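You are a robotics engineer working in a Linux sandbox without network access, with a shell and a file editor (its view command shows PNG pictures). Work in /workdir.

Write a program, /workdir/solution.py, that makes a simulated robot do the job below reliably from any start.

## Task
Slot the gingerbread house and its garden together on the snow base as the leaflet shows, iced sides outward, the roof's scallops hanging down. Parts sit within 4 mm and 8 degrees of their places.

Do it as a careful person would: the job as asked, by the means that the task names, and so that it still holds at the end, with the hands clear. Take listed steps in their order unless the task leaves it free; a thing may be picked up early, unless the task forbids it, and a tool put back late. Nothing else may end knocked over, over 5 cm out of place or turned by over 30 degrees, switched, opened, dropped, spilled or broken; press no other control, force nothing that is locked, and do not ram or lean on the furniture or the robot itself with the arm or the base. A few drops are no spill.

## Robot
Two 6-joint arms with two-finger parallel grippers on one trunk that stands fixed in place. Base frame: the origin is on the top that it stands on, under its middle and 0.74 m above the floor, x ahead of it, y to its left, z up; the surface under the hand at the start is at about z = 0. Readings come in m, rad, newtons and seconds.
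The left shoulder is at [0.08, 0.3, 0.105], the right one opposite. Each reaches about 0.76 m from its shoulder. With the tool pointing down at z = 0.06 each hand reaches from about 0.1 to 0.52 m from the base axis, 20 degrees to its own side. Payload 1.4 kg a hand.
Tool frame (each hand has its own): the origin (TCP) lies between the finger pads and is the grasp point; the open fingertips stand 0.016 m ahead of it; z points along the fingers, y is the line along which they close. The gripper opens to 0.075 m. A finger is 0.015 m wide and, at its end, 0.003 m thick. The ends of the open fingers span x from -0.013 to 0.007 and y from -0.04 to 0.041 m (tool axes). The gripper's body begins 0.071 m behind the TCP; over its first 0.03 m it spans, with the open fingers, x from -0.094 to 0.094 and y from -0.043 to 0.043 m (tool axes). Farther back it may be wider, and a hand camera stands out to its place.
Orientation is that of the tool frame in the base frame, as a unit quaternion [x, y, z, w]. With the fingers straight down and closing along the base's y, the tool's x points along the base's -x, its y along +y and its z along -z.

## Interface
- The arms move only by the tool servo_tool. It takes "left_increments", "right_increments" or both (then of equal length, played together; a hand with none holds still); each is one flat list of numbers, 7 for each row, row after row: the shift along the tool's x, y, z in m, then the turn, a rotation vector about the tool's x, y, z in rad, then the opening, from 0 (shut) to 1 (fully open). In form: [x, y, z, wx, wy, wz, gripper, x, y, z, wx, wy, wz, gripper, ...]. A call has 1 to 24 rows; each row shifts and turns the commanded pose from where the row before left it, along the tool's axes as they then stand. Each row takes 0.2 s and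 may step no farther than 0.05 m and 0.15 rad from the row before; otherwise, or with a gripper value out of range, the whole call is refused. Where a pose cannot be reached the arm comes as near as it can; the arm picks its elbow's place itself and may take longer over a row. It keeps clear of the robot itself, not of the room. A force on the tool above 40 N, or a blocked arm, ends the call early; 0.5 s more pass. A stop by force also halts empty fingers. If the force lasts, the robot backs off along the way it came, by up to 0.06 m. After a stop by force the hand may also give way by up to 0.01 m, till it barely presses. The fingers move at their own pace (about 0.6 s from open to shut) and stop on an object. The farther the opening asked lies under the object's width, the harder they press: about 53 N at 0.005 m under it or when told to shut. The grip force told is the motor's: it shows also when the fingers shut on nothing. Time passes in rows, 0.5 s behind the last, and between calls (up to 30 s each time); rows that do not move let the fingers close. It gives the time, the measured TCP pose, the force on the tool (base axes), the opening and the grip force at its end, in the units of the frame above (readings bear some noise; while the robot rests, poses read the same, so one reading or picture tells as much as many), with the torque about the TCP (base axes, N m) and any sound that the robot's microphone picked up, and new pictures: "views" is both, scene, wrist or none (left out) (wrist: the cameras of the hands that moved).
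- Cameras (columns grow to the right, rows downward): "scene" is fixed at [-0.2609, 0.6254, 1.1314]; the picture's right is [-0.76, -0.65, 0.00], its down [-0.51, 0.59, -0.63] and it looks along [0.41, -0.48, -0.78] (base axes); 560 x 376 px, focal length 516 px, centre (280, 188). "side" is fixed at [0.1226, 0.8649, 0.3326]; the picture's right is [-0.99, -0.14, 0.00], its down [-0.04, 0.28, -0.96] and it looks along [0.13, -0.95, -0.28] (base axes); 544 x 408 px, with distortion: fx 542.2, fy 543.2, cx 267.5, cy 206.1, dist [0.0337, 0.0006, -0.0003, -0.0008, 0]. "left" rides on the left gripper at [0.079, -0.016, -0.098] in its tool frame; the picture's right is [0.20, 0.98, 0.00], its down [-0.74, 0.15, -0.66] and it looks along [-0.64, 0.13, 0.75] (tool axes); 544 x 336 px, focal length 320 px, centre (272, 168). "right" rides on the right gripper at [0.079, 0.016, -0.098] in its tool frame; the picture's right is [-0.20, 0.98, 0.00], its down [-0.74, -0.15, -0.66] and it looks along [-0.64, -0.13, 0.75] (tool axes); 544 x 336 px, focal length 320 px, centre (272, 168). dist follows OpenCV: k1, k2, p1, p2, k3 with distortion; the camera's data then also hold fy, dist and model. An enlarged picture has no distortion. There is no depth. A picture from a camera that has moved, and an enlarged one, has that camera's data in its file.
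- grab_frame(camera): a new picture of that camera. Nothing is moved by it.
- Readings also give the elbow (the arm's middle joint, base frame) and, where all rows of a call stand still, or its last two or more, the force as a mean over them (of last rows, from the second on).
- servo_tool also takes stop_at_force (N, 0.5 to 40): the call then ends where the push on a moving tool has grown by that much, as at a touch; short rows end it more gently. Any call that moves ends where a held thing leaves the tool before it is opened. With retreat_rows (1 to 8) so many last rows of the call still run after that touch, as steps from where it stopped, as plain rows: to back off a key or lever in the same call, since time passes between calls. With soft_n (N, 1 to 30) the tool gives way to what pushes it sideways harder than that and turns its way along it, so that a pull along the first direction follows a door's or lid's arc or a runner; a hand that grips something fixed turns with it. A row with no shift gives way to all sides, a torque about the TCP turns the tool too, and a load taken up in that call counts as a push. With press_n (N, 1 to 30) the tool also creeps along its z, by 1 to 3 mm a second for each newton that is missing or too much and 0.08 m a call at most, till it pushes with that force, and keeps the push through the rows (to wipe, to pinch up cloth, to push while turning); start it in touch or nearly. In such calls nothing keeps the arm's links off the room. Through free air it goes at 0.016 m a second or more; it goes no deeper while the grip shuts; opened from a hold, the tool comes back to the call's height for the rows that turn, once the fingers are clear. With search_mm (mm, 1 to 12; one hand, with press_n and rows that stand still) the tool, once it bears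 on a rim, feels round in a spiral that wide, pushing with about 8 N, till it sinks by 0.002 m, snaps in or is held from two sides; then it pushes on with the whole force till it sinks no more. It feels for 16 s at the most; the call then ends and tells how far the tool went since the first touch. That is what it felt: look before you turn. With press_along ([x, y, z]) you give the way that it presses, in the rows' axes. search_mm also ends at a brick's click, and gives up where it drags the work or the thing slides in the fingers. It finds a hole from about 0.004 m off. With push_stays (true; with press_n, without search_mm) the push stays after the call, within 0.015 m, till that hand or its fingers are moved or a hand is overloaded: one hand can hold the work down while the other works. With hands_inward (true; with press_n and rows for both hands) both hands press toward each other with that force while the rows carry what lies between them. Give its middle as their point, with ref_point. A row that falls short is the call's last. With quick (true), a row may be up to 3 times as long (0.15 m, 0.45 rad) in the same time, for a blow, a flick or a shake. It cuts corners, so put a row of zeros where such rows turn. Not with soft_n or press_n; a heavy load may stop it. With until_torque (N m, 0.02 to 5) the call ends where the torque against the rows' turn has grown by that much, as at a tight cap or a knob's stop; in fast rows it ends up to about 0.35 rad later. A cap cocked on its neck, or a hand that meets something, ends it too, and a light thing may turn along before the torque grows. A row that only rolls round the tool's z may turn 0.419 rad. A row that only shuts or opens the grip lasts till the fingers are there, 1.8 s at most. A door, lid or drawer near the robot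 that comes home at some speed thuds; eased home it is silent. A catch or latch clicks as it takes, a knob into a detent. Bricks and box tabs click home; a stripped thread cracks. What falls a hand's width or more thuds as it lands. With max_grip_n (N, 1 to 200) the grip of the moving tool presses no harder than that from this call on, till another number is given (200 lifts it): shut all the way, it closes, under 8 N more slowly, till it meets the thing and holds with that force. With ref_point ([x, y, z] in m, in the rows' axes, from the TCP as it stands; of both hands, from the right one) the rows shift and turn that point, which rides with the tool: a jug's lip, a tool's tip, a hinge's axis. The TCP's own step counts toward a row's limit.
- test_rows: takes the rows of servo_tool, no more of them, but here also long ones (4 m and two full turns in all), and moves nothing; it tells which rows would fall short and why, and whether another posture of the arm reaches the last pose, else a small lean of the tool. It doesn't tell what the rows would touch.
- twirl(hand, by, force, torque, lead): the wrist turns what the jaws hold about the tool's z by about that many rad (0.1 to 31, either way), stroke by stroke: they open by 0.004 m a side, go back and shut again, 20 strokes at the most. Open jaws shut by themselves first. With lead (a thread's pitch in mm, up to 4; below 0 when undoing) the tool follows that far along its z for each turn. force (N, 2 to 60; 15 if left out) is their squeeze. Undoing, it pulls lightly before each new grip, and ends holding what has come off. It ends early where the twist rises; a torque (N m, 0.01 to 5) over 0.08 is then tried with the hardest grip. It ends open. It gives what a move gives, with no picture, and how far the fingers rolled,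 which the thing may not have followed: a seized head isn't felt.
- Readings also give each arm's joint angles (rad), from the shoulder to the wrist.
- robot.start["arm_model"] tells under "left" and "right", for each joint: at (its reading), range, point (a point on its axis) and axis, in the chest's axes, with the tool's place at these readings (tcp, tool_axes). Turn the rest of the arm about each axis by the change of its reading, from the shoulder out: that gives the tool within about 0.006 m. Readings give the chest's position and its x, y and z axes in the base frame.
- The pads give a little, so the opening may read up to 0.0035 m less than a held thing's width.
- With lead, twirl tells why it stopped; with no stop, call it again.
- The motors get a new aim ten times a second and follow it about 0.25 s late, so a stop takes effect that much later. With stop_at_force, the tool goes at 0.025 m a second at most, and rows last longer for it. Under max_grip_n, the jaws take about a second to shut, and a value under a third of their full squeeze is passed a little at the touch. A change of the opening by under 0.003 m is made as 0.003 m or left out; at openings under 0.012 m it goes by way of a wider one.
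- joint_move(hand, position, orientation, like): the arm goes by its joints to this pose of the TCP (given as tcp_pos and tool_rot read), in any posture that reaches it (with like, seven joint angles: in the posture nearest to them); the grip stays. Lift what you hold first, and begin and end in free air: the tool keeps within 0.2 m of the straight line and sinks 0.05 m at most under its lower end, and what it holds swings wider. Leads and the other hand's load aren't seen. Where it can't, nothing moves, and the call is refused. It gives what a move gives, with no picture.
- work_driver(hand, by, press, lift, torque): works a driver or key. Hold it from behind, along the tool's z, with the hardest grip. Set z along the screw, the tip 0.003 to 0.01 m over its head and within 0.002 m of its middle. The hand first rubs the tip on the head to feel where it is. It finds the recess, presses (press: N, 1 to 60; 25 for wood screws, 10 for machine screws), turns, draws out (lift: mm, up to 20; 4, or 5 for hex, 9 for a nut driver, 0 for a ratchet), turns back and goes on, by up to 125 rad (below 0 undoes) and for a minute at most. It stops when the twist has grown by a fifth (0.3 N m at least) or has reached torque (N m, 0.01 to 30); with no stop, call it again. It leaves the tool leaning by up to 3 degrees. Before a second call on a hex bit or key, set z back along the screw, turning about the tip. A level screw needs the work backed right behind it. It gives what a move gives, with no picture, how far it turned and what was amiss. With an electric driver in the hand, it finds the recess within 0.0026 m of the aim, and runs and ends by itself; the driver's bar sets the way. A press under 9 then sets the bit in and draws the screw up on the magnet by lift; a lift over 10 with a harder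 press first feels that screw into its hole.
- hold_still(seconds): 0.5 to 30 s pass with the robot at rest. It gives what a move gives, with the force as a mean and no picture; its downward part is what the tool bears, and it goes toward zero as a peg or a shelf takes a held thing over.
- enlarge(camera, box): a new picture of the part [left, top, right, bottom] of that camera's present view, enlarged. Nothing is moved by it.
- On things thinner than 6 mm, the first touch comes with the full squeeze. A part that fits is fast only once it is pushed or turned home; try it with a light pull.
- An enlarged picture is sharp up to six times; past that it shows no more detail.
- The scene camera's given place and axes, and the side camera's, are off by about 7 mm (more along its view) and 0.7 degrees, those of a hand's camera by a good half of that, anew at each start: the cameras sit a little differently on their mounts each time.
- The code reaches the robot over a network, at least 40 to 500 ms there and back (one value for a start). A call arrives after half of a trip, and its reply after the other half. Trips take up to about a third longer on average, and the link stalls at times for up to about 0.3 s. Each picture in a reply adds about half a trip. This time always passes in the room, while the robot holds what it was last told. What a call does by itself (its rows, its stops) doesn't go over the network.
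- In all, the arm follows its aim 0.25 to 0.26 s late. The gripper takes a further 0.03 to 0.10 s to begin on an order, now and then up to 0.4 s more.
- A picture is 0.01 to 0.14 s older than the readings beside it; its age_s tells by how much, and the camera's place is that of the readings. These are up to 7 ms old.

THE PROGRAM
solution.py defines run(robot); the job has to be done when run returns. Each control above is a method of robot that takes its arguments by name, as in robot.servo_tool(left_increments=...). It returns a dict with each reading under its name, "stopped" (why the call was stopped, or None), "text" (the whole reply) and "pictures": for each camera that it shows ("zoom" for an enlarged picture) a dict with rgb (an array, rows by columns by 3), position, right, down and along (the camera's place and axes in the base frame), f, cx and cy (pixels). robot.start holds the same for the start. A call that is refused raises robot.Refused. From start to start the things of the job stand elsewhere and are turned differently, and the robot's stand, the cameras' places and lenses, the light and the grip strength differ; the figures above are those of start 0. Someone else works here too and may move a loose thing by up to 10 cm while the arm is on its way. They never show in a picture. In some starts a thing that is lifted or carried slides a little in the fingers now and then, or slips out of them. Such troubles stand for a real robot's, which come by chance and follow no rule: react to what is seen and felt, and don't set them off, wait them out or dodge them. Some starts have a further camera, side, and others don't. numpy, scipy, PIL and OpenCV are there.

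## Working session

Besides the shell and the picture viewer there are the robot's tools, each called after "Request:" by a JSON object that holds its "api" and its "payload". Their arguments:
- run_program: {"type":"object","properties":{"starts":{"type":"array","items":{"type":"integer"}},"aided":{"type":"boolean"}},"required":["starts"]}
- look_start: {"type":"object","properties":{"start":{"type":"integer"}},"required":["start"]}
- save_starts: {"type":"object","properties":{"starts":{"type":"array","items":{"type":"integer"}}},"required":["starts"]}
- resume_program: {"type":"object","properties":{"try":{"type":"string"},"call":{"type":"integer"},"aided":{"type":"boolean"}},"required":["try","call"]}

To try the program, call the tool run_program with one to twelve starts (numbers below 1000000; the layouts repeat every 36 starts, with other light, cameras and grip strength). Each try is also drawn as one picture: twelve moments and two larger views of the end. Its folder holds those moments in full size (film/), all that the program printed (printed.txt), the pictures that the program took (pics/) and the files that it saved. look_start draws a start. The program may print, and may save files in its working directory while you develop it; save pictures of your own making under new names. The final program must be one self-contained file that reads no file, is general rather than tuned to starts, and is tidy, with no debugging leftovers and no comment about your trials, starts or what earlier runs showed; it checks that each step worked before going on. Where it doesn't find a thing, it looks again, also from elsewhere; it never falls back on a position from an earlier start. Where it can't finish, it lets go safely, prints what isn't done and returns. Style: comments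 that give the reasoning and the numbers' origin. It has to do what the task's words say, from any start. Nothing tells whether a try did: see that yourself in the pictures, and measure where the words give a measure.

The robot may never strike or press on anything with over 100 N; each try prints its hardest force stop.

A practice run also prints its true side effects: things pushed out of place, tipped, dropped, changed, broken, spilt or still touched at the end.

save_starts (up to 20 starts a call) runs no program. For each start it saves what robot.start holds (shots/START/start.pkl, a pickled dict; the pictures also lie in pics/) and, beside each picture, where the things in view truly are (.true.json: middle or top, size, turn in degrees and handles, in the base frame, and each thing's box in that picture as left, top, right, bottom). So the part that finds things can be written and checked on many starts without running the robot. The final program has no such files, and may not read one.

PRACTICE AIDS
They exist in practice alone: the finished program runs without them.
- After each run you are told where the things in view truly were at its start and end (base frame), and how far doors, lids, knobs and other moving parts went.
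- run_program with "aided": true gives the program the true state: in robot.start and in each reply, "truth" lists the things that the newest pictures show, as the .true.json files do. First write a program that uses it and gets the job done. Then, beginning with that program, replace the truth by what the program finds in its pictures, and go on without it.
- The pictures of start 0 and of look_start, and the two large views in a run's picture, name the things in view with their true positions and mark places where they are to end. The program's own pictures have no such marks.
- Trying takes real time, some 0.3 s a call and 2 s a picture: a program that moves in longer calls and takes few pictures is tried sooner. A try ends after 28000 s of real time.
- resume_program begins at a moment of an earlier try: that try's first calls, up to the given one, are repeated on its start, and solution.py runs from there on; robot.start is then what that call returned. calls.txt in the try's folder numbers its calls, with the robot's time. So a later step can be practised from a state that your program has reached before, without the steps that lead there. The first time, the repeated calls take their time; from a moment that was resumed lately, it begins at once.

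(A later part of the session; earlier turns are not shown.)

```bash
cd /workdir/dev; sed -n 1,290p job.py
```

```text
from cell import *
#--
# ---------------------------------------------------------------------------------------------------------------
# The job: the leaflet's places, and how a part is taken, carried, slotted in and checked.
# ---------------------------------------------------------------------------------------------------------------
# The points of each kind of part (mm) that have to find their way into a slot, or over a peg.
TIPS = {kind: np.array([(0, -u, 0), (0, u, 0)]) / 1000 for kind, u in
        dict(wall=70, roof=52, door=45, window=45, tree=14, man=14, fence=30, chimney=12, stick=0, gumdrop=0).items()}
TIPS['ridge'] = np.array([(-0.052, 0, 0), (0.052, 0, 0)])
SUNK = dict(stick=15, ridge=0, gumdrop=0, chimney=0)  # how deep (mm) a part sits in its rack; the plates by 9 mm
MESH = 0.03  # the height over its place at which a gable's slots reach the foot of the walls' slots
GRASPS = {kind: Grasps(kind) for kind in SKINS}
REGRIP = 1.5  # the cost of one more pick and place, on the scale of grasp_costs
CLEARINGS = [(245, -340), (310, -340), (280, -200), (420, 390)]  # bare spots on the mat (mm)
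SEATED = [0.002, 0.002, 0.002, 0.03, 0.08, 0.03]  # the spread of a part that has just been let go
NUDGED = [0.0008, 0.0008, 0.0003, 0.005, 0.015, 0.01]  # and how far it may have been pushed since it was inspected
# How a small part may sit askew in its place: a sweet caught on the rim, a stick jammed in its hole.
ASKEW = {kind: np.array([about((0, 0, pivot), screw((0, 0, 0.003, tilt * np.cos(a), tilt * np.sin(a), 0)))
                         for a in np.arange(first, 6, np.pi / 2)])
         for kind, pivot, tilt, first in (('gumdrop', 0.01, 0.75, 0), ('chimney', 0.018, 0.75, 0),
                                          ('stick', 0, 0.3, np.pi / 4))}


class Lost(Exception):
    """A part (the argument) is not where it was thought to be."""


class Place:
    """Where a part is to go. `entry`: the height above it (mm) at which the part has to find its slot.
    `anchors`: points in the part's frame (mm) and the places of the parts that take them. `over`: places that it shuts in."""

    def __init__(self, name, kind, T, entry, anchors=(), over=()):
        self.name, self.kind, self.T, self.anchors = name, kind, T, anchors
        self.entry, self.rise = entry / 1000, entry / 1000 + 0.014
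        # From this height on the part is let go. In a plain slot a plate falls home by itself, where a push might snap it.
        self.near = 0.0055 if entry and not anchors and kind != 'stick' else 0.004
        self.carriers = list(dict.fromkeys(place for _, place in anchors))
        self.needs = self.carriers + list(over)
        self.part = self.seen = None
        self.failed = []  # the legs that were meant to fill it

    def ties(self):
        return [Tie(place.part, None, place.seen, NUDGED) for place in self.carriers]

    def goal(self):
        """The place, shifted and turned about the upright to where the parts that carry it truly stand."""
        if not self.anchors or not all(place.part for place in self.carriers):
            return self.T
        drawn = move(self.T, np.array([point for point, place in self.anchors]) / 1000)
        true = np.array([move(place.part.T @ inv(place.T), p) for p, (_, place) in zip(drawn, self.anchors)])
        a, b = ((p - p.mean(0)) @ (1, 1j, 0) for p in (drawn, true))
        return shift(true.mean(0)) @ turn(2, np.angle(np.vdot(a, b))) @ shift(-drawn.mean(0)) @ self.T

    def holds(self, part, T=None):
        """Whether the part sits at its goal (or at T) as closely as the task asks: tips and middle within 4 mm, not tilted."""
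        T, points = self.goal() if T is None else T, np.vstack([TIPS[self.kind], part.shape.middle])
        miss = np.linalg.norm(move(part.T @ GRASPS[self.kind].symmetries, points) - move(T, points), axis=2)
        return miss.max(1).min() < 0.004 and part.T[:3, 2] @ T[:3, 2] > np.cos(np.radians(7))


def leaflet():
    """The places, in the leaflet's order."""
    walls = [Place(f'{name} wall', 'wall', at(HOUSE_X, HOUSE_Y + 45 * s, SLOT_Z, -90 * s), 10) for name, s in SIDE.items()]
    gables = [Place(f'{kind} gable', kind, at(HOUSE_X + 52 * s, HOUSE_Y, SNOW_Z, 90 + 90 * s), 60,
                    [((0, -45 * s, 35), walls[0]), ((0, 45 * s, 35), walls[1])]) for kind, s in (('window', 1), ('door', -1))]
    slope = shift(-LUG / 1000, 0, (SLOPE - LUG) / 1000) @ turn(1, np.pi / 4) @ shift(-0.0035, 0, 0)
    roofs = [Place(f'{name} roof', 'roof', at(HOUSE_X, HOUSE_Y, SNOW_Z, -90 * s) @ slope, 0,
                   [((0, 52 * s, 0), gables[0]), ((0, -52 * s, 0), gables[1])]) for name, s in SIDE.items()]
    top = SNOW_Z + SHOULDER
    ridge = Place('ridge', 'ridge', at(HOUSE_X, HOUSE_Y, top), 11.7,
                  [((52, 0, 10), gables[0]), ((-52, 0, 10), gables[1])], roofs)
    sweets = [Place(name, name.split()[-1], at(HOUSE_X + x, HOUSE_Y, top + 8), 6, [((d, 0, 0), ridge) for d in (-9, 9)])
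              for name, x in (('back gumdrop', 31), ('front gumdrop', -31), ('chimney', 0))]
    garden = [Place(name, name.split()[-1], at(x, HOUSE_Y + y, SLOT_Z), 10)
              for name, x, y in (('left stick', 302, 26), ('right stick', 302, -26), ('tree', 288, 72), ('man', 288, -72),
                                 ('left fence', 238, 60), ('right fence', 238, -60))]
    return walls + gables + roofs + [ridge] + sweets + garden


class Leg:
    """One pick and place. The part is held by its grasp c; `symmetry` tells which way round at either end."""

    def __init__(self, arm, part, origin, place, c, symmetry):
        grasps = GRASPS[part.name]
        self.arm, self.part, self.origin, self.place = arm, part, origin, place
        self.grasp, self.end = grasps.poses[symmetry[0], c], place.goal() @ grasps.poses[symmetry[1], c]
        self.width, self.opening, self.back = grasps.width[c], grasps.opening[c], grasps.back[c]
        self.blame = 1  # what a failure of this leg adds to the cost of doing the same again

    def likeness(self, tools):
        """How alike poses of this arm's tool are to the leg's ends: 1 at either, 0.15 from about 35 degrees or 0.17 m off."""
        off = [np.linalg.norm((tools - T) * (1, 1, 1, 5), axis=(-2, -1)) for T in (self.origin.T @ self.grasp, self.end)]
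        return np.maximum(1 - np.min(off, 0), 0.15)


class Builder(Cell):
    def __init__(self, robot):
        super().__init__(robot)
        self.places = leaflet()
        self.lost = [self.unseen(kind) for kind in SWEETS]

    @staticmethod
    def unseen(kind):
        """A part that is yet to be found. The search for it begins in front of the right arm."""
        return Thing(kind, SHAPES[kind], at(330, -300, 0))

    def seek(self, part):
        """Finds a part anew. Its last place counts as taken till the search is over."""
        likely = [part.T] + [place.T for place in (*self.places, *self.rests(part)) if place.kind == part.name]
        found = self.find(part, np.array(likely))
        self.parts = [other for other in self.parts if other is not part] + [part] * found

    def rests(self, part):
        """Free places where a part can be stood down to be gripped anew."""
        kind = part.name
        if kind in SWEETS:
            poses = [at(x, y, MAT_Z, yaw) for x, y in CLEARINGS for yaw in (0, 45)]
            if part.T[2, 2] < 0.5:  # one that lies may have to be turned round first
                poses += [at(x, y, MAT_Z + 1000 * part.shape.high[0], yaw) @ turn(1, np.pi / 2) @ shift(-part.shape.middle)
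                          for x, y in CLEARINGS[:3] for yaw in range(0, 360, 90)]
        elif kind == 'ridge':  # across two of the long racks
            poses = [at(x, y, 21, yaw) for x, y in ((275, 230), (427, 230), (437, -190)) for yaw in (-25, 0, 25)]
        elif kind == 'stick':
            poses = [T for name, T in RACKED if name == kind]
        else:
            half = min(part.shape.high[1] * 1000, 75)
            poses = [at(x, y, RACK_Z, yaw) for x, y, _, slot in RACKS if slot > half for yaw in (0, 180)]
        others = [other for other in self.parts if other is not part]
        return [Place('rest', kind, T, SUNK.get(kind, 9))
                for T in poses if gaps(move(T, SKINS[kind]), np.zeros(1), others) > 0.002]

    def plan(self, part, place, rests=(), strict=True):
        """The cost of the best way to get a part to its place by way of any rests, and that way's first leg.
        Whatever is like a leg that has failed costs more."""
        grasps, arms = GRASPS[part.name], list(self.arms.values())
        entry = place.entry * 1000 if self.is_near(part, place) else SUNK.get(part.name, 9)
        stops = [Place('origin', part.name, part.T, entry), place, *rests]

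        def cost(arm, stop):
            tools = stop.goal() @ grasps.poses
            return (grasp_costs(arm, tools, grasps.back, grasps.opening, stop, self.fixtures(arm, part), strict)
                    + sum(leg.blame * leg.likeness(tools) for leg in place.failed if leg.arm is arm))
        costs = np.array([[cost(arm, stop) for arm in arms] for stop in stops])
        legs = costs.min(2)[:, None] + costs.min(2) + grasps.cost + REGRIP
        total, following = dijkstra(legs.min((2, 3)), indices=1, return_predecessors=True)
        if np.isinf(total[0]):
            return np.inf, None
        stop = following[0]
        a, c = np.unravel_index(legs[0, stop].argmin(), legs.shape[2:])
        return total[0], Leg(arms[a], part, stops[0], stops[stop], c, costs[[0, stop], a, :, c].argmin(1))

    @staticmethod
    def is_near(part, place):
        return np.linalg.norm((part.T - place.T)[:3, 3] * (1, 1, 0.3)) < 0.025

    def spares(self, place):
        """The parts that could fill a place. One that sits badly in it comes before all others."""
        placed = [other.part for other in self.places]
        parts = [part for part in self.parts if part.name == place.kind and part not in placed]
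        return [part for part in parts if self.is_near(part, place)] or parts

    def next_leg(self, place):
        """The next pick and place toward filling this place, or None if there is no part or no way."""
        while self.lost:
            self.seek(self.lost[0])
            del self.lost[0]
        if not self.spares(place):
            self.snapshots = []
            self.seek(self.unseen(place.kind))
        ways = [self.plan(part, place) for part in self.spares(place)]
        # A regrip is thought about only if the straight way costs more than the regrip alone would, and a tight way last.
        for strict, bearable in ((True, 2 * REGRIP + 1), (False, 1000)):
            if all(cost > bearable for cost, _ in ways):
                ways = [self.plan(part, place, self.rests(part), strict) for part in self.spares(place)]
        return min(ways, key=lambda way: way[0])[1] if ways else None

    def aim(self, leg):
        """The tool's pose for the grasp. There is known to be room for it only near where it was planned."""
        T = leg.part.T @ leg.grasp
        off = twist(inv(leg.origin.T @ leg.grasp) @ T)
        if np.linalg.norm(off[:3]) + 0.06 * np.linalg.norm(off[3:]) > 0.009:
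            raise Stopped('the part has moved')
        return T

    def approach(self, leg):
        """Brings the open hand in front of the part, and makes sure that the part is still there."""
        arm, part = leg.arm, leg.part
        ends = [part.T @ leg.grasp, leg.end]
        self.make_room(arm, self.needs(arm, ends + [arm.withdrawn(T, leg.back) for T in ends]))
        arm.open_to(leg.opening)
        self.travel(arm, arm.destination(arm.withdrawn(ends[0], leg.back)))
        view = self.picture(arm.hand)
        share = self.fit([view], self.resting(part))
        # A part that is half hidden, or seen edge-on, shows a few of its edges or of its colours. One that is gone shows neither.
        if share < SEEN and share + self.likeness(part, [(view, self.hiders())]) < 0.1:
            raise Lost(part)
        arm.settle(arm.withdrawn(self.aim(leg), leg.back), np.zeros(3), 0.002, 3)

    @staticmethod
    def close(leg):
        """Closes the fingers with 3 to 7 N, as gingerbread may snap from about 9 N on. Tells whether the part is in them."""
        arm, kind = leg.arm, leg.part.name
        if kind == 'stick':
            arm.clamp(7)
            return abs(arm.opening - leg.width) < 0.003
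        # Squeezes are in mm. A pinch varies by some tenths, so the same one gets a few tries before a harder one.
        # A gumdrop tapers, so it is felt for in steps. It is light, and needs less force.
        if kind == 'gumdrop':
            squeezes, least = (1.1, 1.5, 2, 2, 2.5, 3), 1.8
        elif leg.width < 0.0075:
            squeezes, least = (0.5, 0.5, 0.5, 0.5, 0.8, 0.8), 3.5
        else:
            squeezes, least = (1, 1, 1, 1.4, 1.4), 2.8
        for squeeze in squeezes:
            if arm.pinch(leg.width, squeeze / 1000) > least:
                return True
            arm.open_to(leg.opening)
        return False

    def take(self, leg):
        """Slides the open fingers round the part and grips it."""
        arm, part = leg.arm, leg.part
        arm.slide(self.aim(leg))
        if np.linalg.norm((arm.tool() - self.aim(leg))[:3, 3]) > 0.007:
            leg.blame = 3
            raise Stopped('the hand is held up')
        self.fit([self.picture(arm.hand)], self.resting(part))
        arm.settle(self.aim(leg), np.zeros(3), 0.0012)
        if not self.close(leg):
            raise Lost(part)
        # The pads centre the part and turn it flat between them.
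        off = twist(inv(arm.tool()) @ part.T @ leg.grasp) * (1, 0, 1, 0, 1, 0)
        arm.held, arm.seat = part, screw(off) @ inv(leg.grasp)

    @contextmanager
    def holding(self, leg):
        """Grips a part. Whatever happens then, the hand ends open and drawn back."""
        arm, self.snapshots = leg.arm, []
        self.approach(leg)
        try:
            self.take(leg)
            yield
        finally:
            self.scenery()
            arm.held = None
            arm.open_to(leg.opening)
            with suppress(NoWay):
                arm.slide(arm.withdrawn(arm.tool(), leg.back))

    def lift(self, leg):
        """Draws the held part out of its slot. One that leans there comes out along its own height, and a loose one
        is drawn away from whatever it lies beside."""
        arm, part = leg.arm, leg.part
        up = part.T[:3, 2] if part.T[2, 2] > 0.97 else np.array([0, 0, 1])
        if part.name in SWEETS and not leg.origin.entry:
            ups = up + 0.3 * np.array([(0, 0, 0), (1, 0, 0), (-1, 0, 0), (0, 1, 0), (0, -1, 0)])
            halfway = arm.joints(shift(0.007 * ups) @ arm.tool())
            up = ups[np.nan_to_num(clearance(arm, halfway, arm.opening, self.obstacles(arm), arm.load(), 0.003)).argmax()]
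        clear = shift(leg.origin.rise * up) @ arm.tool()
        for _ in range(3):
            with suppress(Stopped):
                arm.slide(clear)
                if arm.holds():
                    return
            if not arm.holds():
                break
        arm.held = None
        raise Lost(part)

    def pictures(self, arm, points):
        """The working hand's view, and the other's: whole, to tell where it is, and enlarged."""
        views = [self.picture(arm.hand), self.picture(arm.partner.hand, points)]
        return views + [self.picture(arm.partner.hand)] if views[1].f > 1.1 * arm.partner.lens['f'] else views

    def look(self, arm, place, slip=0.001, touching=False):
        """Sees how the held part sits in the fingers, where it may slide by about `slip` and swivel, and how it stands to
        its place. That takes both hands' cameras, as one alone can't tell a slide along its line of sight."""
        self.scenery()
        part = arm.held
        views = self.pictures(arm, np.vstack([move(T, SKINS[part.name]) for T in (part.T, place.goal())]))
        focus = Tie(part, arm.body, arm.seat, [slip, 0.0003, slip, 0.004, 20 * slip, 0.004], inv(arm.seat))
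        # A stick is clamped too hard to swivel far, and is so plain that a search for that would find chance likenesses.
        swivels = () if part.name == 'stick' else turn(1, np.array([-0.5, 0.5]))
        share = self.fit(views, focus, place.ties(), arm if touching else None, swivels)
        if share < SEEN and not arm.holds():
            raise Lost(part)
        return share

    def bring(self, leg, place, again):
        """Carries the held part over its place and brings the other hand's camera to watch from the side.
```

```bash
cd /workdir/dev; sed -n 290,530p job.py
```

```text
        """Carries the held part over its place and brings the other hand's camera to watch from the side.
        If the part shows badly from there, or this is done `again`, chance picks another side."""
        arm, goal, skin = leg.arm, place.goal(), SKINS[place.kind]
        tool = goal @ inv(arm.seat)
        blockers = self.needs(arm, [tool, arm.withdrawn(tool, leg.back)])
        with suppress(Stopped):
            self.park(arm.partner, blockers)
        self.travel(arm, arm.destination(shift(0, 0, place.rise) @ tool))
        sight = goal[:3, 3] - (tool @ arm.eye)[:3, 3]
        aside = np.array([sight[1], -sight[0], 0]) / np.hypot(*sight[:2])
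        # To be seen: the part's foot as it enters, and the lower end of its body, which the fingers may hide.
        points = [move(shift(0, 0, height) @ goal, skin[skin[:, 2] < top])
                  for height, top in ((place.entry + 0.004, 0.001), (place.rise, 0.03))]
        points = np.vstack([group[::len(group) // 10 + 1] for group in points])
        for chance in (0.4 * again, 0.4, 0.6):
            facings = np.array([aside, -aside]) + (0, 0, 0.6) + RANDOM.uniform(-1, 1, (2, 3)) * chance + (0, 0, chance)
            self.watch(arm.partner, points, facings, blockers)
            if self.look(arm, place, 0.002) > 0.4:
                return

    @staticmethod
    def misses(arm, place):
        """How far the tips of the held part are beside their places, and how far above them."""
        tips = TIPS[place.kind]
        x, y, z = (move(arm.tool() @ arm.seat, tips) - move(place.goal(), tips)).T
        return np.hypot(x, y), z

    @staticmethod
    def above(arm, place, height):
        """The tool's pose that holds the part at this height over its place. There is known to be room for the hand only
        as it was brought here, so a part that has swivelled far has to be brought anew."""
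        T = shift(0, 0, height) @ place.goal() @ inv(arm.seat)
        if np.linalg.norm(twist(inv(arm.tool()) @ T)[3:]) > 0.2:
            raise NoWay('the part has swivelled')
        return T

    def insert(self, arm, place):
        """Gets the held part into its slot. It won't slide in from the rim, so a miss means a new aim."""
        entry = place.entry
        for _ in range(4):
            with suppress(Stopped):
                hover = self.above(arm, place, entry + 0.007)
                arm.slide(hover)
                arm.settle(hover, arm.seat[:3, 3], 0.002, 3)
                arm.relax()
                for _ in range(2):
                    self.look(arm, place)
                    arm.align(self.above(arm, place, entry), move(arm.seat, TIPS[place.kind]), 0.0004)
                arm.dip(self.misses(arm, place)[1].max() - max(entry - 0.006, -0.001), arm.seat[:3, 3])
                self.look(arm, place, touching=True)
                aside, heights = self.misses(arm, place)
                # Being lower than the rim proves the aim. Without a slot, the aim itself has to be seen.
                entered = heights.max() < max(entry - 0.0015, place.near) and (entry or aside.max() < 0.0017)
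                if entered and (entry < MESH or self.mesh(arm, place)) and self.lower(arm, place):
                    return True
        arm.slide(shift(0, 0, place.rise - self.misses(arm, place)[1].min()) @ arm.tool())
        return False

    def mesh(self, arm, place):
        """A gable has to find the walls' slots once more, half way down. There is no room for a run-up in there,
        so the aim is mended by nudges."""
        point = move(arm.seat, (0, 0, 0.016))
        for _ in range(4):
            arm.slide(self.above(arm, place, MESH + 0.007), 0.002)
            self.look(arm, place, touching=True)
            arm.settle(self.above(arm, place, max(self.misses(arm, place)[1].mean(), MESH + 0.003)), point, 0.0008)
            arm.dip(self.misses(arm, place)[1].max() - MESH + 0.008, point)
            self.look(arm, place, touching=True)
            if self.misses(arm, place)[1].max() < MESH - 0.004:
                return True
        return False

    def lower(self, arm, place):
        """Takes the part nearly home, in stages that are too short to press hard if it catches."""
        if place.kind == 'stick':  # it has room to lean in its hole, and jams there unless it is pressed home
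            arm.dip(self.misses(arm, place)[1].max() + 0.003, arm.seat[:3, 3])
            self.look(arm, place, touching=True)
        last = np.inf
        while (heights := self.misses(arm, place)[1]).max() > place.near:
            if heights.max() > last - 0.001:
                return False
            last = heights.max()
            arm.slide(self.above(arm, place, max(heights.min() - 0.011, 0.001)), 0.002)
            self.look(arm, place, touching=True)
        return True

    def deliver(self, leg):
        """Puts the held part in its place. If that fails it goes back where it came from, or to a rest."""
        arm, part = leg.arm, leg.part
        symmetries = GRASPS[part.name].symmetries
        for count, place in enumerate((leg.place, leg.place, leg.origin, leg.origin, *self.rests(part)[:3])):
            with suppress(Stopped):
                costs = grasp_costs(arm, place.goal() @ symmetries @ inv(arm.seat), leg.back, leg.opening, place,
                                    self.fixtures(arm, part), strict=False)
                if np.isfinite(costs.min()):
                    arm.seat = arm.seat @ inv(symmetries[costs.argmin()])
                    self.bring(leg, place, count > 0)
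                    if self.insert(arm, place):
                        return place
        # The last resort is to lower it till it nearly touches whatever is below.
        poses = shift(np.outer(np.arange(0, 0.4, 0.002), (0, 0, -1))) @ arm.tool()
        q = arm.joints(poses)
        q = q[np.cumprod(slack(q) > 0) > 0]
        arm.slide(poses[np.cumprod(clearance(arm, q[1:], arm.opening, self.obstacles(arm), arm.load()) > 0.001).sum()])
        raise Stopped('the part could not be put anywhere')

    def carry(self, leg):
        """Carries out a leg, and tells where the part was put."""
        with self.holding(leg):
            self.lift(leg)
            place = self.deliver(leg)
        leg.part.T = place.goal()
        return place

    def inspect(self, arm, place):
        """Sees where a part has come to rest, with both cameras as they stand, and from closer if that isn't convincing."""
        part = place.part
        share = self.fit(self.pictures(arm, move(part.T, SKINS[part.name])), Tie(part, None, part.T, SEATED), place.ties())
        for seen in [place] + place.carriers:
            seen.seen = seen.part.T
        if share < SEEN or not place.holds(part):
            self.confirm(place)

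    def confirm(self, place):
        """Takes a second opinion. A part that was felt to go in counts as placed unless the pictures speak against it."""
        part, self.snapshots = place.part, []
        self.study(part.name, part.T)
        part.T = place.goal() if place.holds(part) else part.T
        focus = Tie(part, None, part.T, SEATED, shift(part.shape.middle))
        upsets = inv(part.T @ focus.about) @ place.goal() @ ASKEW.get(part.name, np.zeros((0, 4, 4))) @ focus.about
        if self.polish(focus, self.snapshots, upsets) > SEEN:
            place.seen = part.T
            place.part = part if place.holds(part) else None
        elif self.likeness(part, self.snapshots) < -0.05:
            place.part = None
            raise Lost(part)
        else:
            part.T = place.seen = place.goal()

    @contextmanager
    def trying(self, step):
        """Tells of a step that fails, and lets the work go on."""
        try:
            yield
        except Lost as lost:
            part, self.snapshots = lost.args[0], []
            print(f'{step}: the {part.name} is not where it should be')
            self.lost.append(part)
        except (Stopped, self.robot.Refused, ValueError) as trouble:  # the last comes from a fit that breaks down
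            print(f'{step}: {trouble}')

    def fill(self, place):
        """A place takes one to three legs if all goes well; the others are for what goes wrong."""
        failed, enough = place.failed, len(place.failed) + 5
        for _ in range(8):
            with self.trying(place.name):
                leg = self.next_leg(place)
                if not leg:
                    print(f'{place.name}: no part was found that a hand can take there')
                    return
                leg.blame = min(len(failed), 1)  # a single failure may be bad luck
                failed.append(leg)
                end = self.carry(leg)
                if end is place:
                    place.part, place.seen = leg.part, leg.part.T
                    self.inspect(leg.arm, place)
                elif end is leg.place:
                    failed.pop()
            if place.part or len(failed) >= enough:
                return

    def review(self):
        """Looks at the work from all round, since a later step may have upset an earlier one."""
        self.snapshots = []
        corners = np.array([(0.24, -0.05, 0.03), (0.24, 0.1, 0.03), (0.45, 0.025, 0.16)])
        for arm in self.arms.values():
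            self.make_room(arm)
            for facing in ((-1, 0.4 * SIDE[arm.hand], 1), (0.1, SIDE[arm.hand], 0.9)):
                self.snapshot(arm, corners, [facing], (0.27, 0.4))
        overview = self.snapshots
        for place in self.places:
            if part := place.part:
                with self.trying(place.name):
                    share = self.polish(Tie(part, None, part.T, NUDGED), overview)
                    if not place.holds(part) or share < SEEN and self.likeness(part, overview) < -0.05:
                        self.confirm(place)
                    place.seen = part.T

    def straighten(self, place):
        """The gables have play in the walls, and stay leaning once their load is off their feet. The ridge, gripped
        where it is and drawn back along its length, takes them along. Tells whether that was called for."""
        ridge = place.part
        # The rest of the task's 4 mm is left for the error of the fit and for the sweets' play in their rings.
        if not ridge or abs((ridge.T - place.T)[0, 3]) < 0.0015:
            return False
        leg = self.plan(ridge, Place(place.name, place.kind, place.T, 0))[1]
        if not leg:
            raise NoWay('no hand can get at the ridge')
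        with self.holding(leg):
            upright = shift((place.T - ridge.T)[0, 3], 0, 0) @ leg.arm.tool()
            leg.arm.slide(upright, 0.001)
            leg.arm.settle(upright, np.zeros(3), 0.001, 3)
        for rider in self.places:
            if rider.part and place in rider.carriers:
                rider.part.T = rider.goal()
        return True

    def is_open(self, place):
        """Whether a place is empty, all that it needs is there, and nothing has been built on it."""
        built_on = any(other.part and place in other.needs for other in self.places)
        return not place.part and not built_on and all(need.part for need in place.needs)

    def build(self):
        self.wake()
        with self.trying('survey'):
            self.survey()
        ridge, = (place for place in self.places if place.kind == 'ridge')
        for rounds_left in (3, 2, 1, 0):
            for place in self.places:
                if self.is_open(place):
                    self.fill(place)
            with self.trying('review'):
                self.review()
                if rounds_left and self.straighten(ridge):
                    continue
                if not any(map(self.is_open, self.places)):
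                    return


def run(robot):
    builder = Builder(robot)
    with builder.trying('start'):
        builder.build()
        for arm in builder.arms.values():
            with builder.trying('parking'):
                builder.park(arm)
    undone = [place.name for place in builder.places if not (place.part and place.holds(place.part, place.T))]
    print('Not done: ' + ', '.join(undone) if undone else 'The house and its garden stand.')
```

```bash
cd /workdir/dev; cat arm.py
```

```text
from model import *
from contextlib import contextmanager, suppress
#--
# ---------------------------------------------------------------------------------------------------------------
# The robot's body, as balls (x, y, z, radius in mm) that were sized from its outline in pictures.
# ---------------------------------------------------------------------------------------------------------------
LINK_BALLS = np.array([(0, 0, 0, -60, 55), (0, 10, 0, 0, 55)] + [(1, 0, 0, z, 45) for z in (50, 105, 160, 215)]
                      + [(2, 0, 0, 0, 58), (2, 45, 0, 50, 52)] + [(2, x, 0, 60, 42) for x in (100, 150, 200)]
                      + [(3, 0, 0, 0, 48), (3, 35, 0, -30, 45), (3, 68, 0, -74, 44), (4, 0, 0, 0, 44)])


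def gripper_balls(hand, opening):
    """The gripper in the tool's frame. The fingers are points on their skin, no farther apart than a part is thick."""
    balls = [(x, y, -83, 25) for x in (-78, -45, -12) for y in (-23, 0, 23)] + [(-44, 0, -135, 36), (-82, 0, -106, 19)]
    balls += [(89, -18 * SIDE[hand], -107, 25)] + [(x, -0.2 * x * SIDE[hand], x / 5 - 130, 14) for x in (0, 20, 40, 60)]
    for z in (16, 11, 5, -2, -10, -19, -29, -40, -52, -64):
        x0, x1, y0, y1 = (np.interp(z, FINGER[:, 0], FINGER[:, k]) for k in range(1, 5))
        for x in np.linspace(x0, x1, int((x1 - x0) / 13) + 2):
            for y in (y0, np.interp(x, (x0, x1), (0.6 * y1, y1))):
                balls += [(x, side * (y + opening * 500), z, 0) for side in (1, -1)]
    return np.array(balls, float) / 1000


def gripper_shape(opening):
    """What the gripper hides in a picture."""
    shape = Shape().box(-97, 10, -50, 50, -100, -64, 'unknown').box(-75, -13, -31, 31, -165, -100, 'unknown')
    for side, finger_shape in FINGERS.items():
        for quad in finger_shape.quads:
            shape.face(quad * 1000 + (0, side * opening * 500, 0), 'unknown')
    return shape.done()


LINK_SHAPES = {1: Shape().box(-35, 35, -38, 38, -40, 290, 'unknown').done(),
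               2: Shape().box(-40, 250, -35, 35, 0, 95, 'unknown').done(),
               3: Shape().box(-38, 90, -38, 38, -105, 38, 'unknown').done(),
               6: Shape().box(82, 108, -30, 30, -130, -104, 'unknown').box(-15, 85, -18, 18, -135, -115, 'unknown').done()}


class Stopped(Exception):
    """A move or a step did not go as planned."""


class NoWay(Stopped):
    """A move was not begun, since there is no room for it."""


class Arm:
    """Moves one arm by its joints and knows where its tool truly is.

    The readings miss the true pose by several degrees. Offsets of the joints, their flex under the arm's weight, their
    play, and offsets of the base and the tool explain that to about 0.4 mm; every picture refines these numbers."""

    # A joint comes to rest this far (rad) short of its command, give or take 0.003, and farther for each N m that it bears.
    FRICTION, DRAG = np.array([(7, 6.3, 16.5, 12.5, 12.5, 11), (0, 1.9, 0, 5.5, 0, 0)]) / 1000
    PLAY = 0.003
    # Rows: joint offset (rad), flex (rad per N m), play (rad), base, tool, and the tool's rest in this posture (m, rad).
    GUESS = np.array([[0] * 6, [0, 0.7, 0, 6, 15, 0], [-3, -0.6, -0.4, -0.6, -1, -0.7], [0] * 6, [0] * 6, [0] * 6]) / 1000
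    DOUBT = np.array([[20, 25, 25, 50, 50, 35], [0, 1, 1, 5, 12, 0], [1, 0.5, 0.5, 0.5, 0.8, 0.8],
                      [12, 12, 5, 15, 15, 15], [1, 1, 1, 6, 6, 6], [0.5, 0.5, 0.5, 2.5, 2.5, 2.5]]) / 1000
    SCATTER = np.diag([0.0003] * 3 + [0.0013] * 3) ** 2
    ASTRAY = np.diag([0.003] * 3 + [0.025] * 3) ** 2  # the tool's rest in the few postures that the model gets wrong
    FAR = 0.25  # a joint that turns by more than this (rad) makes a new posture
    # Link, mass (kg) and its place: rough figures, since flex is learnt per N m of them.
    MASSES = ((1, 1.3, (0, 0, 0.132)), (2, 1.0, (0.12, 0, 0.05)), (3, 0.85, (0, 0, -0.06)), (5, 0.75, (-0.005, 0, -0.07)))

    def __init__(self, robot, hand):
        self.robot, self.hand, self.stand = robot, hand, np.eye(4)
        self.errors, self.covariance = self.GUESS.copy(), np.diag(self.DOUBT.ravel() ** 2)
        self.eye, self.lens = camera_mount(hand), robot.start['pictures'][hand]
        self.heading, self.play = np.zeros(6), np.zeros(6)
        self.grip, self.q, self.partner = 1.0, None, None
        self.held = self.seat = None  # the part in the hand, and its pose in the tool's frame
        self.read(robot.start)
        self.command, self.order, self.run_up = self.measured, self.q, np.array([0, 0, 0, 12, 24, 17]) / 1000
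        self.body = Thing(hand, gripper_shape(self.opening), self.tool(), rough=True)

    def read(self, reply):
        """The joint angles are told in steps of 0.1 degrees; the places of tool and elbow (0.1 mm) refine them."""
        hand = self.hand
        q = np.delete(reply[hand + '_joint angles'], 2)
        self.measured = pose(Rot.from_quat(reply[hand + '_tool_rot']).as_matrix(), reply[hand + '_tcp_pos'])
        frames = links(hand, q)
        axes, origins = joint_axes(hand, frames), frames[:, :3, 3]
        J = np.vstack([np.cross(axes, origins[6] - origins[:6]).T * 8, axes.T,
                       np.cross(axes, origins[2] - origins[:6]).T * (8, 8, 0, 0, 0, 0), np.eye(6)])
        miss = np.r_[(self.measured[:3, 3] - origins[6]) * 8, twist(self.measured @ inv(frames[6]))[3:],
                     (reply[hand + '_elbow'] - origins[2]) * 8, np.zeros(6)]
        q = q + np.linalg.lstsq(J, miss, rcond=None)[0]
        if self.q is not None:
            self.play = np.clip(self.play + (q - self.q) / self.PLAY, -1, 1)
        self.q, self.opening, self.force = q, reply[hand + '_opening'], np.array(reply[hand + '_wrist_force'])
        self.squeeze = reply[hand + '_finger_force']

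    def weight_torques(self, q):
        frames = links(self.hand, q)
        axes, torques = joint_axes(self.hand, frames), np.zeros(6)
        for link, mass, place in self.MASSES:
            lever = move(frames[link], place) - frames[:link + 1, :3, 3]
            torques[:link + 1] += 9.81 * mass * (axes[:link + 1, 1] * lever[:, 0] - axes[:link + 1, 0] * lever[:, 1])
        return torques

    def friction(self, q):
        return self.FRICTION + self.DRAG * np.abs(self.weight_torques(q))

    def frames(self, q):
        """The true frames of joints and tool in the kit's frame, good enough for planning."""
        offset, flex, _, base, tool, local = self.errors
        frames = self.stand @ screw(base) @ links(self.hand, q + offset + flex * self.weight_torques(self.q))
        frames[..., 6, :, :] = frames[..., 6, :, :] @ screw(tool + local)
        return frames

    def tool(self, errors=None):
        """The tool's true pose now."""
        offset, flex, play, base, tool, local = self.errors if errors is None else errors
        true = self.q + offset + flex * self.weight_torques(self.q) + play * self.play
        return self.stand @ screw(base) @ links(self.hand, true)[6] @ screw(tool + local)

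    def joints(self, T):
        """The readings at which the tool is truly at T, leaving the play aside."""
        offset, flex, _, base, tool, local = self.errors
        q = inverse_kinematics(self.hand, inv(self.stand @ screw(base)) @ T @ inv(screw(tool + local))) - offset
        return q - flex * self.weight_torques(q if q.ndim == 1 and np.isfinite(q).all() else self.q)

    def destination(self, T):
        """The same for the end of a move. In a new posture, the tool's rest in this one won't count."""
        q = self.joints(T)
        return self.joints(T @ screw(self.errors[5])) if np.abs(q - self.q).max() > self.FAR else q

    def withdrawn(self, T, distance):
        """The tool drawn straight back from T. Where the wrist would near its stop, the tool leans outward as it goes."""
        T = T @ shift(np.multiply.outer(distance, (0, 0, -1)))
        q = self.joints(T)
        lean = 0.75 * np.clip(np.nan_to_num(q[..., 3], nan=np.pi) - HIGH[3] + 0.2, 0, 0.4)
        azimuth = turn(2, -SIDE[self.hand] * q[..., 0])
        return about(T[..., :3, 3], azimuth @ turn(1, -lean) @ inv(azimuth)) @ T

    def doubt(self):
        """The covariance of the tool's pose, and how that pose depends on the errors."""
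        back = inv(self.tool())
        H = np.array([twist(back @ self.tool(self.errors + step.reshape(6, 6))) for step in np.eye(36) * 1e-5]).T / 1e-5
        return H @ self.covariance @ H.T + self.SCATTER, H

    def learn(self, T, covariance):
        """Takes in the tool's pose as a fit found it, which began from tool() and doubt()."""
        before, H = self.doubt()
        gain = self.covariance @ H.T @ np.linalg.inv(before)
        self.errors = self.errors + (gain @ twist(inv(self.tool()) @ T)).reshape(6, 6)
        self.covariance = self.covariance - gain @ (before - covariance) @ gain.T

    def forget(self):
        """What was left over in the last posture tells nothing of the next; the rest may have drifted a little."""
        self.errors[5] = self.covariance[30:] = self.covariance[:, 30:] = 0
        self.covariance += np.diag((self.DOUBT * np.c_[[0.004] * 5 + [1]]).ravel() ** 2)

    def balls(self, q, opening, sway=0.0):
        """Middles and radii of the balls that make up the arm at these joint angles, with room for the hand to `sway` (rad)."""
        frames, gripper = self.frames(q), gripper_balls(self.hand, opening)
        gripper[:, 3] -= sway * np.minimum(gripper[:, 2], 0)
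        frame = frames[..., LINK_BALLS[:, 0], :, :]
        arm = (frame[..., :3, :3] @ LINK_BALLS[:, 1:4, None])[..., 0] / 1000 + frame[..., :3, 3]
        middles = np.concatenate([arm, move(frames[..., 6, :, :], gripper[:, :3])], -2)
        return middles, np.r_[LINK_BALLS[:, 4] / 1000, gripper[:, 3]]

    def holds(self):
        """Whether something is between the closed fingers. Shut on nothing, they would show a force too."""
        return self.squeeze > 0.6 and self.opening > 0.004

    def load(self):
        """Points on what the hand holds, in the tool's frame."""
        return move(self.seat, SKINS[self.held.name]) if self.held else None

    def send(self, commands, **options):
        """Plays commanded joint angles, one a row. The robot rounds increments to 4 places, so that is done here too."""
        if np.isnan(commands).any():
            raise NoWay('out of reach')
        rows = []
        for q in commands:
            target = links(self.hand, np.clip(q, LOW + 0.01, HIGH - 0.01))[6]
            step = twist(inv(self.command) @ target)
            count = int(max(np.linalg.norm(step[:3]) / 0.048, np.linalg.norm(step[3:]) / 0.145)) + 1  # within a row's limits
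            for T in between(self.command, target, count):
                row = twist(inv(self.command) @ T).round(4)
                self.command = self.command @ screw(row)
                rows.append([*row, self.grip])
        self.order = np.array(commands[-1])
        self.play_rows(rows, **options)

    def play_rows(self, rows, **options):
        for k in range(0, len(rows), 24):
            reply = self.robot.servo_tool(**{self.hand + '_increments': np.ravel(rows[k:k + 24]).tolist()}, **options)
            self.hear(reply)
            if reply['stopped'] or 'out of reach' in reply['text']:
                self.command, self.order = self.measured, self.q
                self.relax()
                raise Stopped(reply['stopped'] or 'out of reach')

    def hear(self, reply):
        """Both arms take in every reply, since the idle one creeps."""
        self.read(reply)
        self.partner.read(reply)

    def follow(self, path):
        """Leads the joints along a path, each command ahead of its joint by the friction."""
        commands, last, friction = [], self.q, self.friction(path[-1])
        if np.abs(path[-1] - last).max() > self.FAR:
            self.forget()
        for q in path:
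            self.heading = np.where(np.abs(q - last) > 0.0003, np.sign(q - last), self.heading)
            self.play = np.clip(self.play + (q - last) / self.PLAY, -1, 1)
            commands.append(q + friction * self.heading)
            last = q
        self.q = last
        self.send(commands)

    def slide(self, T, step=0.004):
        """Moves the tool on a straight line, by about `step` a row."""
        way = twist(inv(self.tool()) @ T)
        count = int(max(np.linalg.norm(way[:3]), 0.15 * np.linalg.norm(way[3:])) / step) + 1
        self.trace(between(self.tool(), T, count))

    def trace(self, poses):
        path = np.array([self.joints(T) for T in poses])
        if slack(path).min() < 0:
            raise NoWay('out of reach')
        way = np.diff(np.vstack([self.q + self.errors[2] * self.play, path]), axis=0)
        play, steps = self.play, []
        for q, step in zip(path, way):
            play = np.where(np.abs(step) > 0.0015, np.sign(step), play)
            steps.append(q - self.errors[2] * play)
        self.follow(steps)

    def settle(self, T, point, within=0.001, tries=6):
        """Nudges the joints till `point` (in the tool's frame) and the tool's axes are where T puts them.
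        A joint that is right is left slack; one that sticks gets a little more each time."""
        extra = np.zeros(6)
        for k in range(tries + 1):
            miss = twist(inv(self.tool() @ shift(point)) @ T @ shift(point))
            error = self.joints(T) - self.q - self.errors[2] * self.play
            if k == tries or (np.linalg.norm(miss[:3]) < within and np.linalg.norm(miss[3:]) < 8 * within):
                return miss
            way = np.sign(error) * (np.abs(error) > 0.0012)
            before = self.q
            nudge = error - self.errors[2] * (way - self.play) + way * (self.friction(self.q) + extra)
            self.send([self.q + nudge * np.abs(way)])
            extra = np.where((way * (self.q - before) < 0.6 * np.abs(error)) & (way != 0), extra + 0.002, 0)

    def wrist_plan(self, T, points):
        """For `points` (in the tool's frame) to come where T puts them: the turns of the shoulder and the three wrist
        joints, how far each of those moves the points sideways, and the sideways miss if only the shoulder turns."""
        frames, now = self.frames(self.q), move(self.tool(), points)
        J = np.cross(joint_axes(self.hand, frames)[:, None], now - frames[:6, None, :3, 3])[[1, 3, 4, 5]]
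        miss = move(T, points) - now
        A, b = (np.concatenate([x[..., :2].reshape(*x.shape[:-2], -1), 5 * x[..., 2].mean(-1)[..., None]], -1)
                for x in (J, miss))
        turns = np.linalg.solve(A @ A.T + 1e-4 * np.eye(4), A @ b)
        left = (miss - J[0] * miss[:, 2].mean() / J[0, :, 2].mean())[:, :2]
        return turns, np.abs(turns) * np.linalg.norm(J[..., :2], axis=2).max(1), np.linalg.norm(left, axis=1).max()

    def align(self, T, points, within, tries=10):
        """Aims the points at their places below. A joint can't take a small step, as it jumps once it breaks free.
        So the wrist joints that are off are drawn back and run up to their mark anew, while all others keep still."""
        for _ in range(tries):
            turns, effects, miss = self.wrist_plan(T, points)
            if miss < within:
                return
            joints = 3 + np.nonzero(effects[1:] >= min(0.6 * within, effects[1:].max()))[0]
            marks = (self.q + self.errors[2] * (self.play - 1))[joints] + turns[joints - 2]
            rows = np.tile(self.order, (5, 1))
            rows[:, joints] = marks + np.outer((0, 0, 1, 1, 0), self.run_up[joints]) - np.outer((1, 1, 0, 0, 0), 0.032)
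            self.send(rows)
            self.play[joints] = 1
            self.run_up[joints] = np.clip(self.run_up[joints] + 0.4 * (marks - self.q[joints]), 0.005, 0.03)

    def dip(self, depth, point):
        """Lowers a point of the tool (raises it, for a depth below 0) by the shoulder alone, which leaves the aim as it is."""
        frames = self.frames(self.q)
        lever = -np.cross(joint_axes(self.hand, frames)[1], move(frames[6], point) - frames[1, :3, 3])[2]
        rows = np.tile(self.order, (6, 1))
        rows[:, 1] = self.q[1] + (0.021 if depth > 0 else -0.027) + depth / lever * np.linspace(-0.25, 1, 6)
        self.send(rows)

    def relax(self):
        """Lets the joints go slack where they are. Close to itself the robot cuts rows short, at times without telling,
        and all later rows then lie off by as much. An order by pose, not by increments, puts that right."""
        here = links(self.hand, self.q)[6]
        with suppress(self.robot.Refused):
            self.hear(self.robot.joint_move(hand=self.hand, position=here[:3, 3].tolist(),
                                            orientation=Rot.from_matrix(here[:3, :3]).as_quat().tolist(),
                                            like=np.insert(self.q, 2, 0).tolist()))
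            self.command, self.order = here, self.q

    def open_to(self, width):
        clamped, self.grip = self.grip == 0, min(1.0, width / 0.075)
        self.send([self.q] * 3)
        if clamped:
            self.send([self.q] * 2, max_grip_n=200)

    def clamp(self, force):
        """Shuts the fingers on a hard thing with this force, which holds till they open."""
        self.grip = 0.0
        self.send([self.q] * 10, max_grip_n=force)

    def pinch(self, width, squeeze):
        """Closes to about `squeeze` under a thing's width and returns the force. The full grip would break gingerbread,
        and so may the first touch under max_grip_n. The fingers act as a spring of 5 N a mm. They go by whole mm from
        where they are, and squeeze hard if they stall short of what is asked, so no more than the width is asked for."""
        wanted = (width - squeeze) * 1000
        if wanted > 12:
            # An order of 2 mm is made as 3 mm, which leaves the last mm for the squeeze.
            self.open_to((wanted + 3) / 1000)
            if self.opening * 1000 > wanted + 2.3 and self.squeeze < 1:
                self.open_to(self.opening - 0.0021)
        else:
            # At the narrow end they go by 2 mm, so the order is rounded down. A second row eases it, too little to move them.
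            start = self.opening * 1000
            aim = 2 * (start + round(wanted / 2 - start))
            asked = (aim + 0.5, min(aim + 1.35, width * 1000 + 0.3))
            self.grip = asked[1] / 75
            # A row that stands still would wait for the fingers.
            self.play_rows([[0, 0, z, 0, 0, 0, mm / 75] for z, mm in zip((0.0002, -0.0002), asked)])
        return self.squeeze
```

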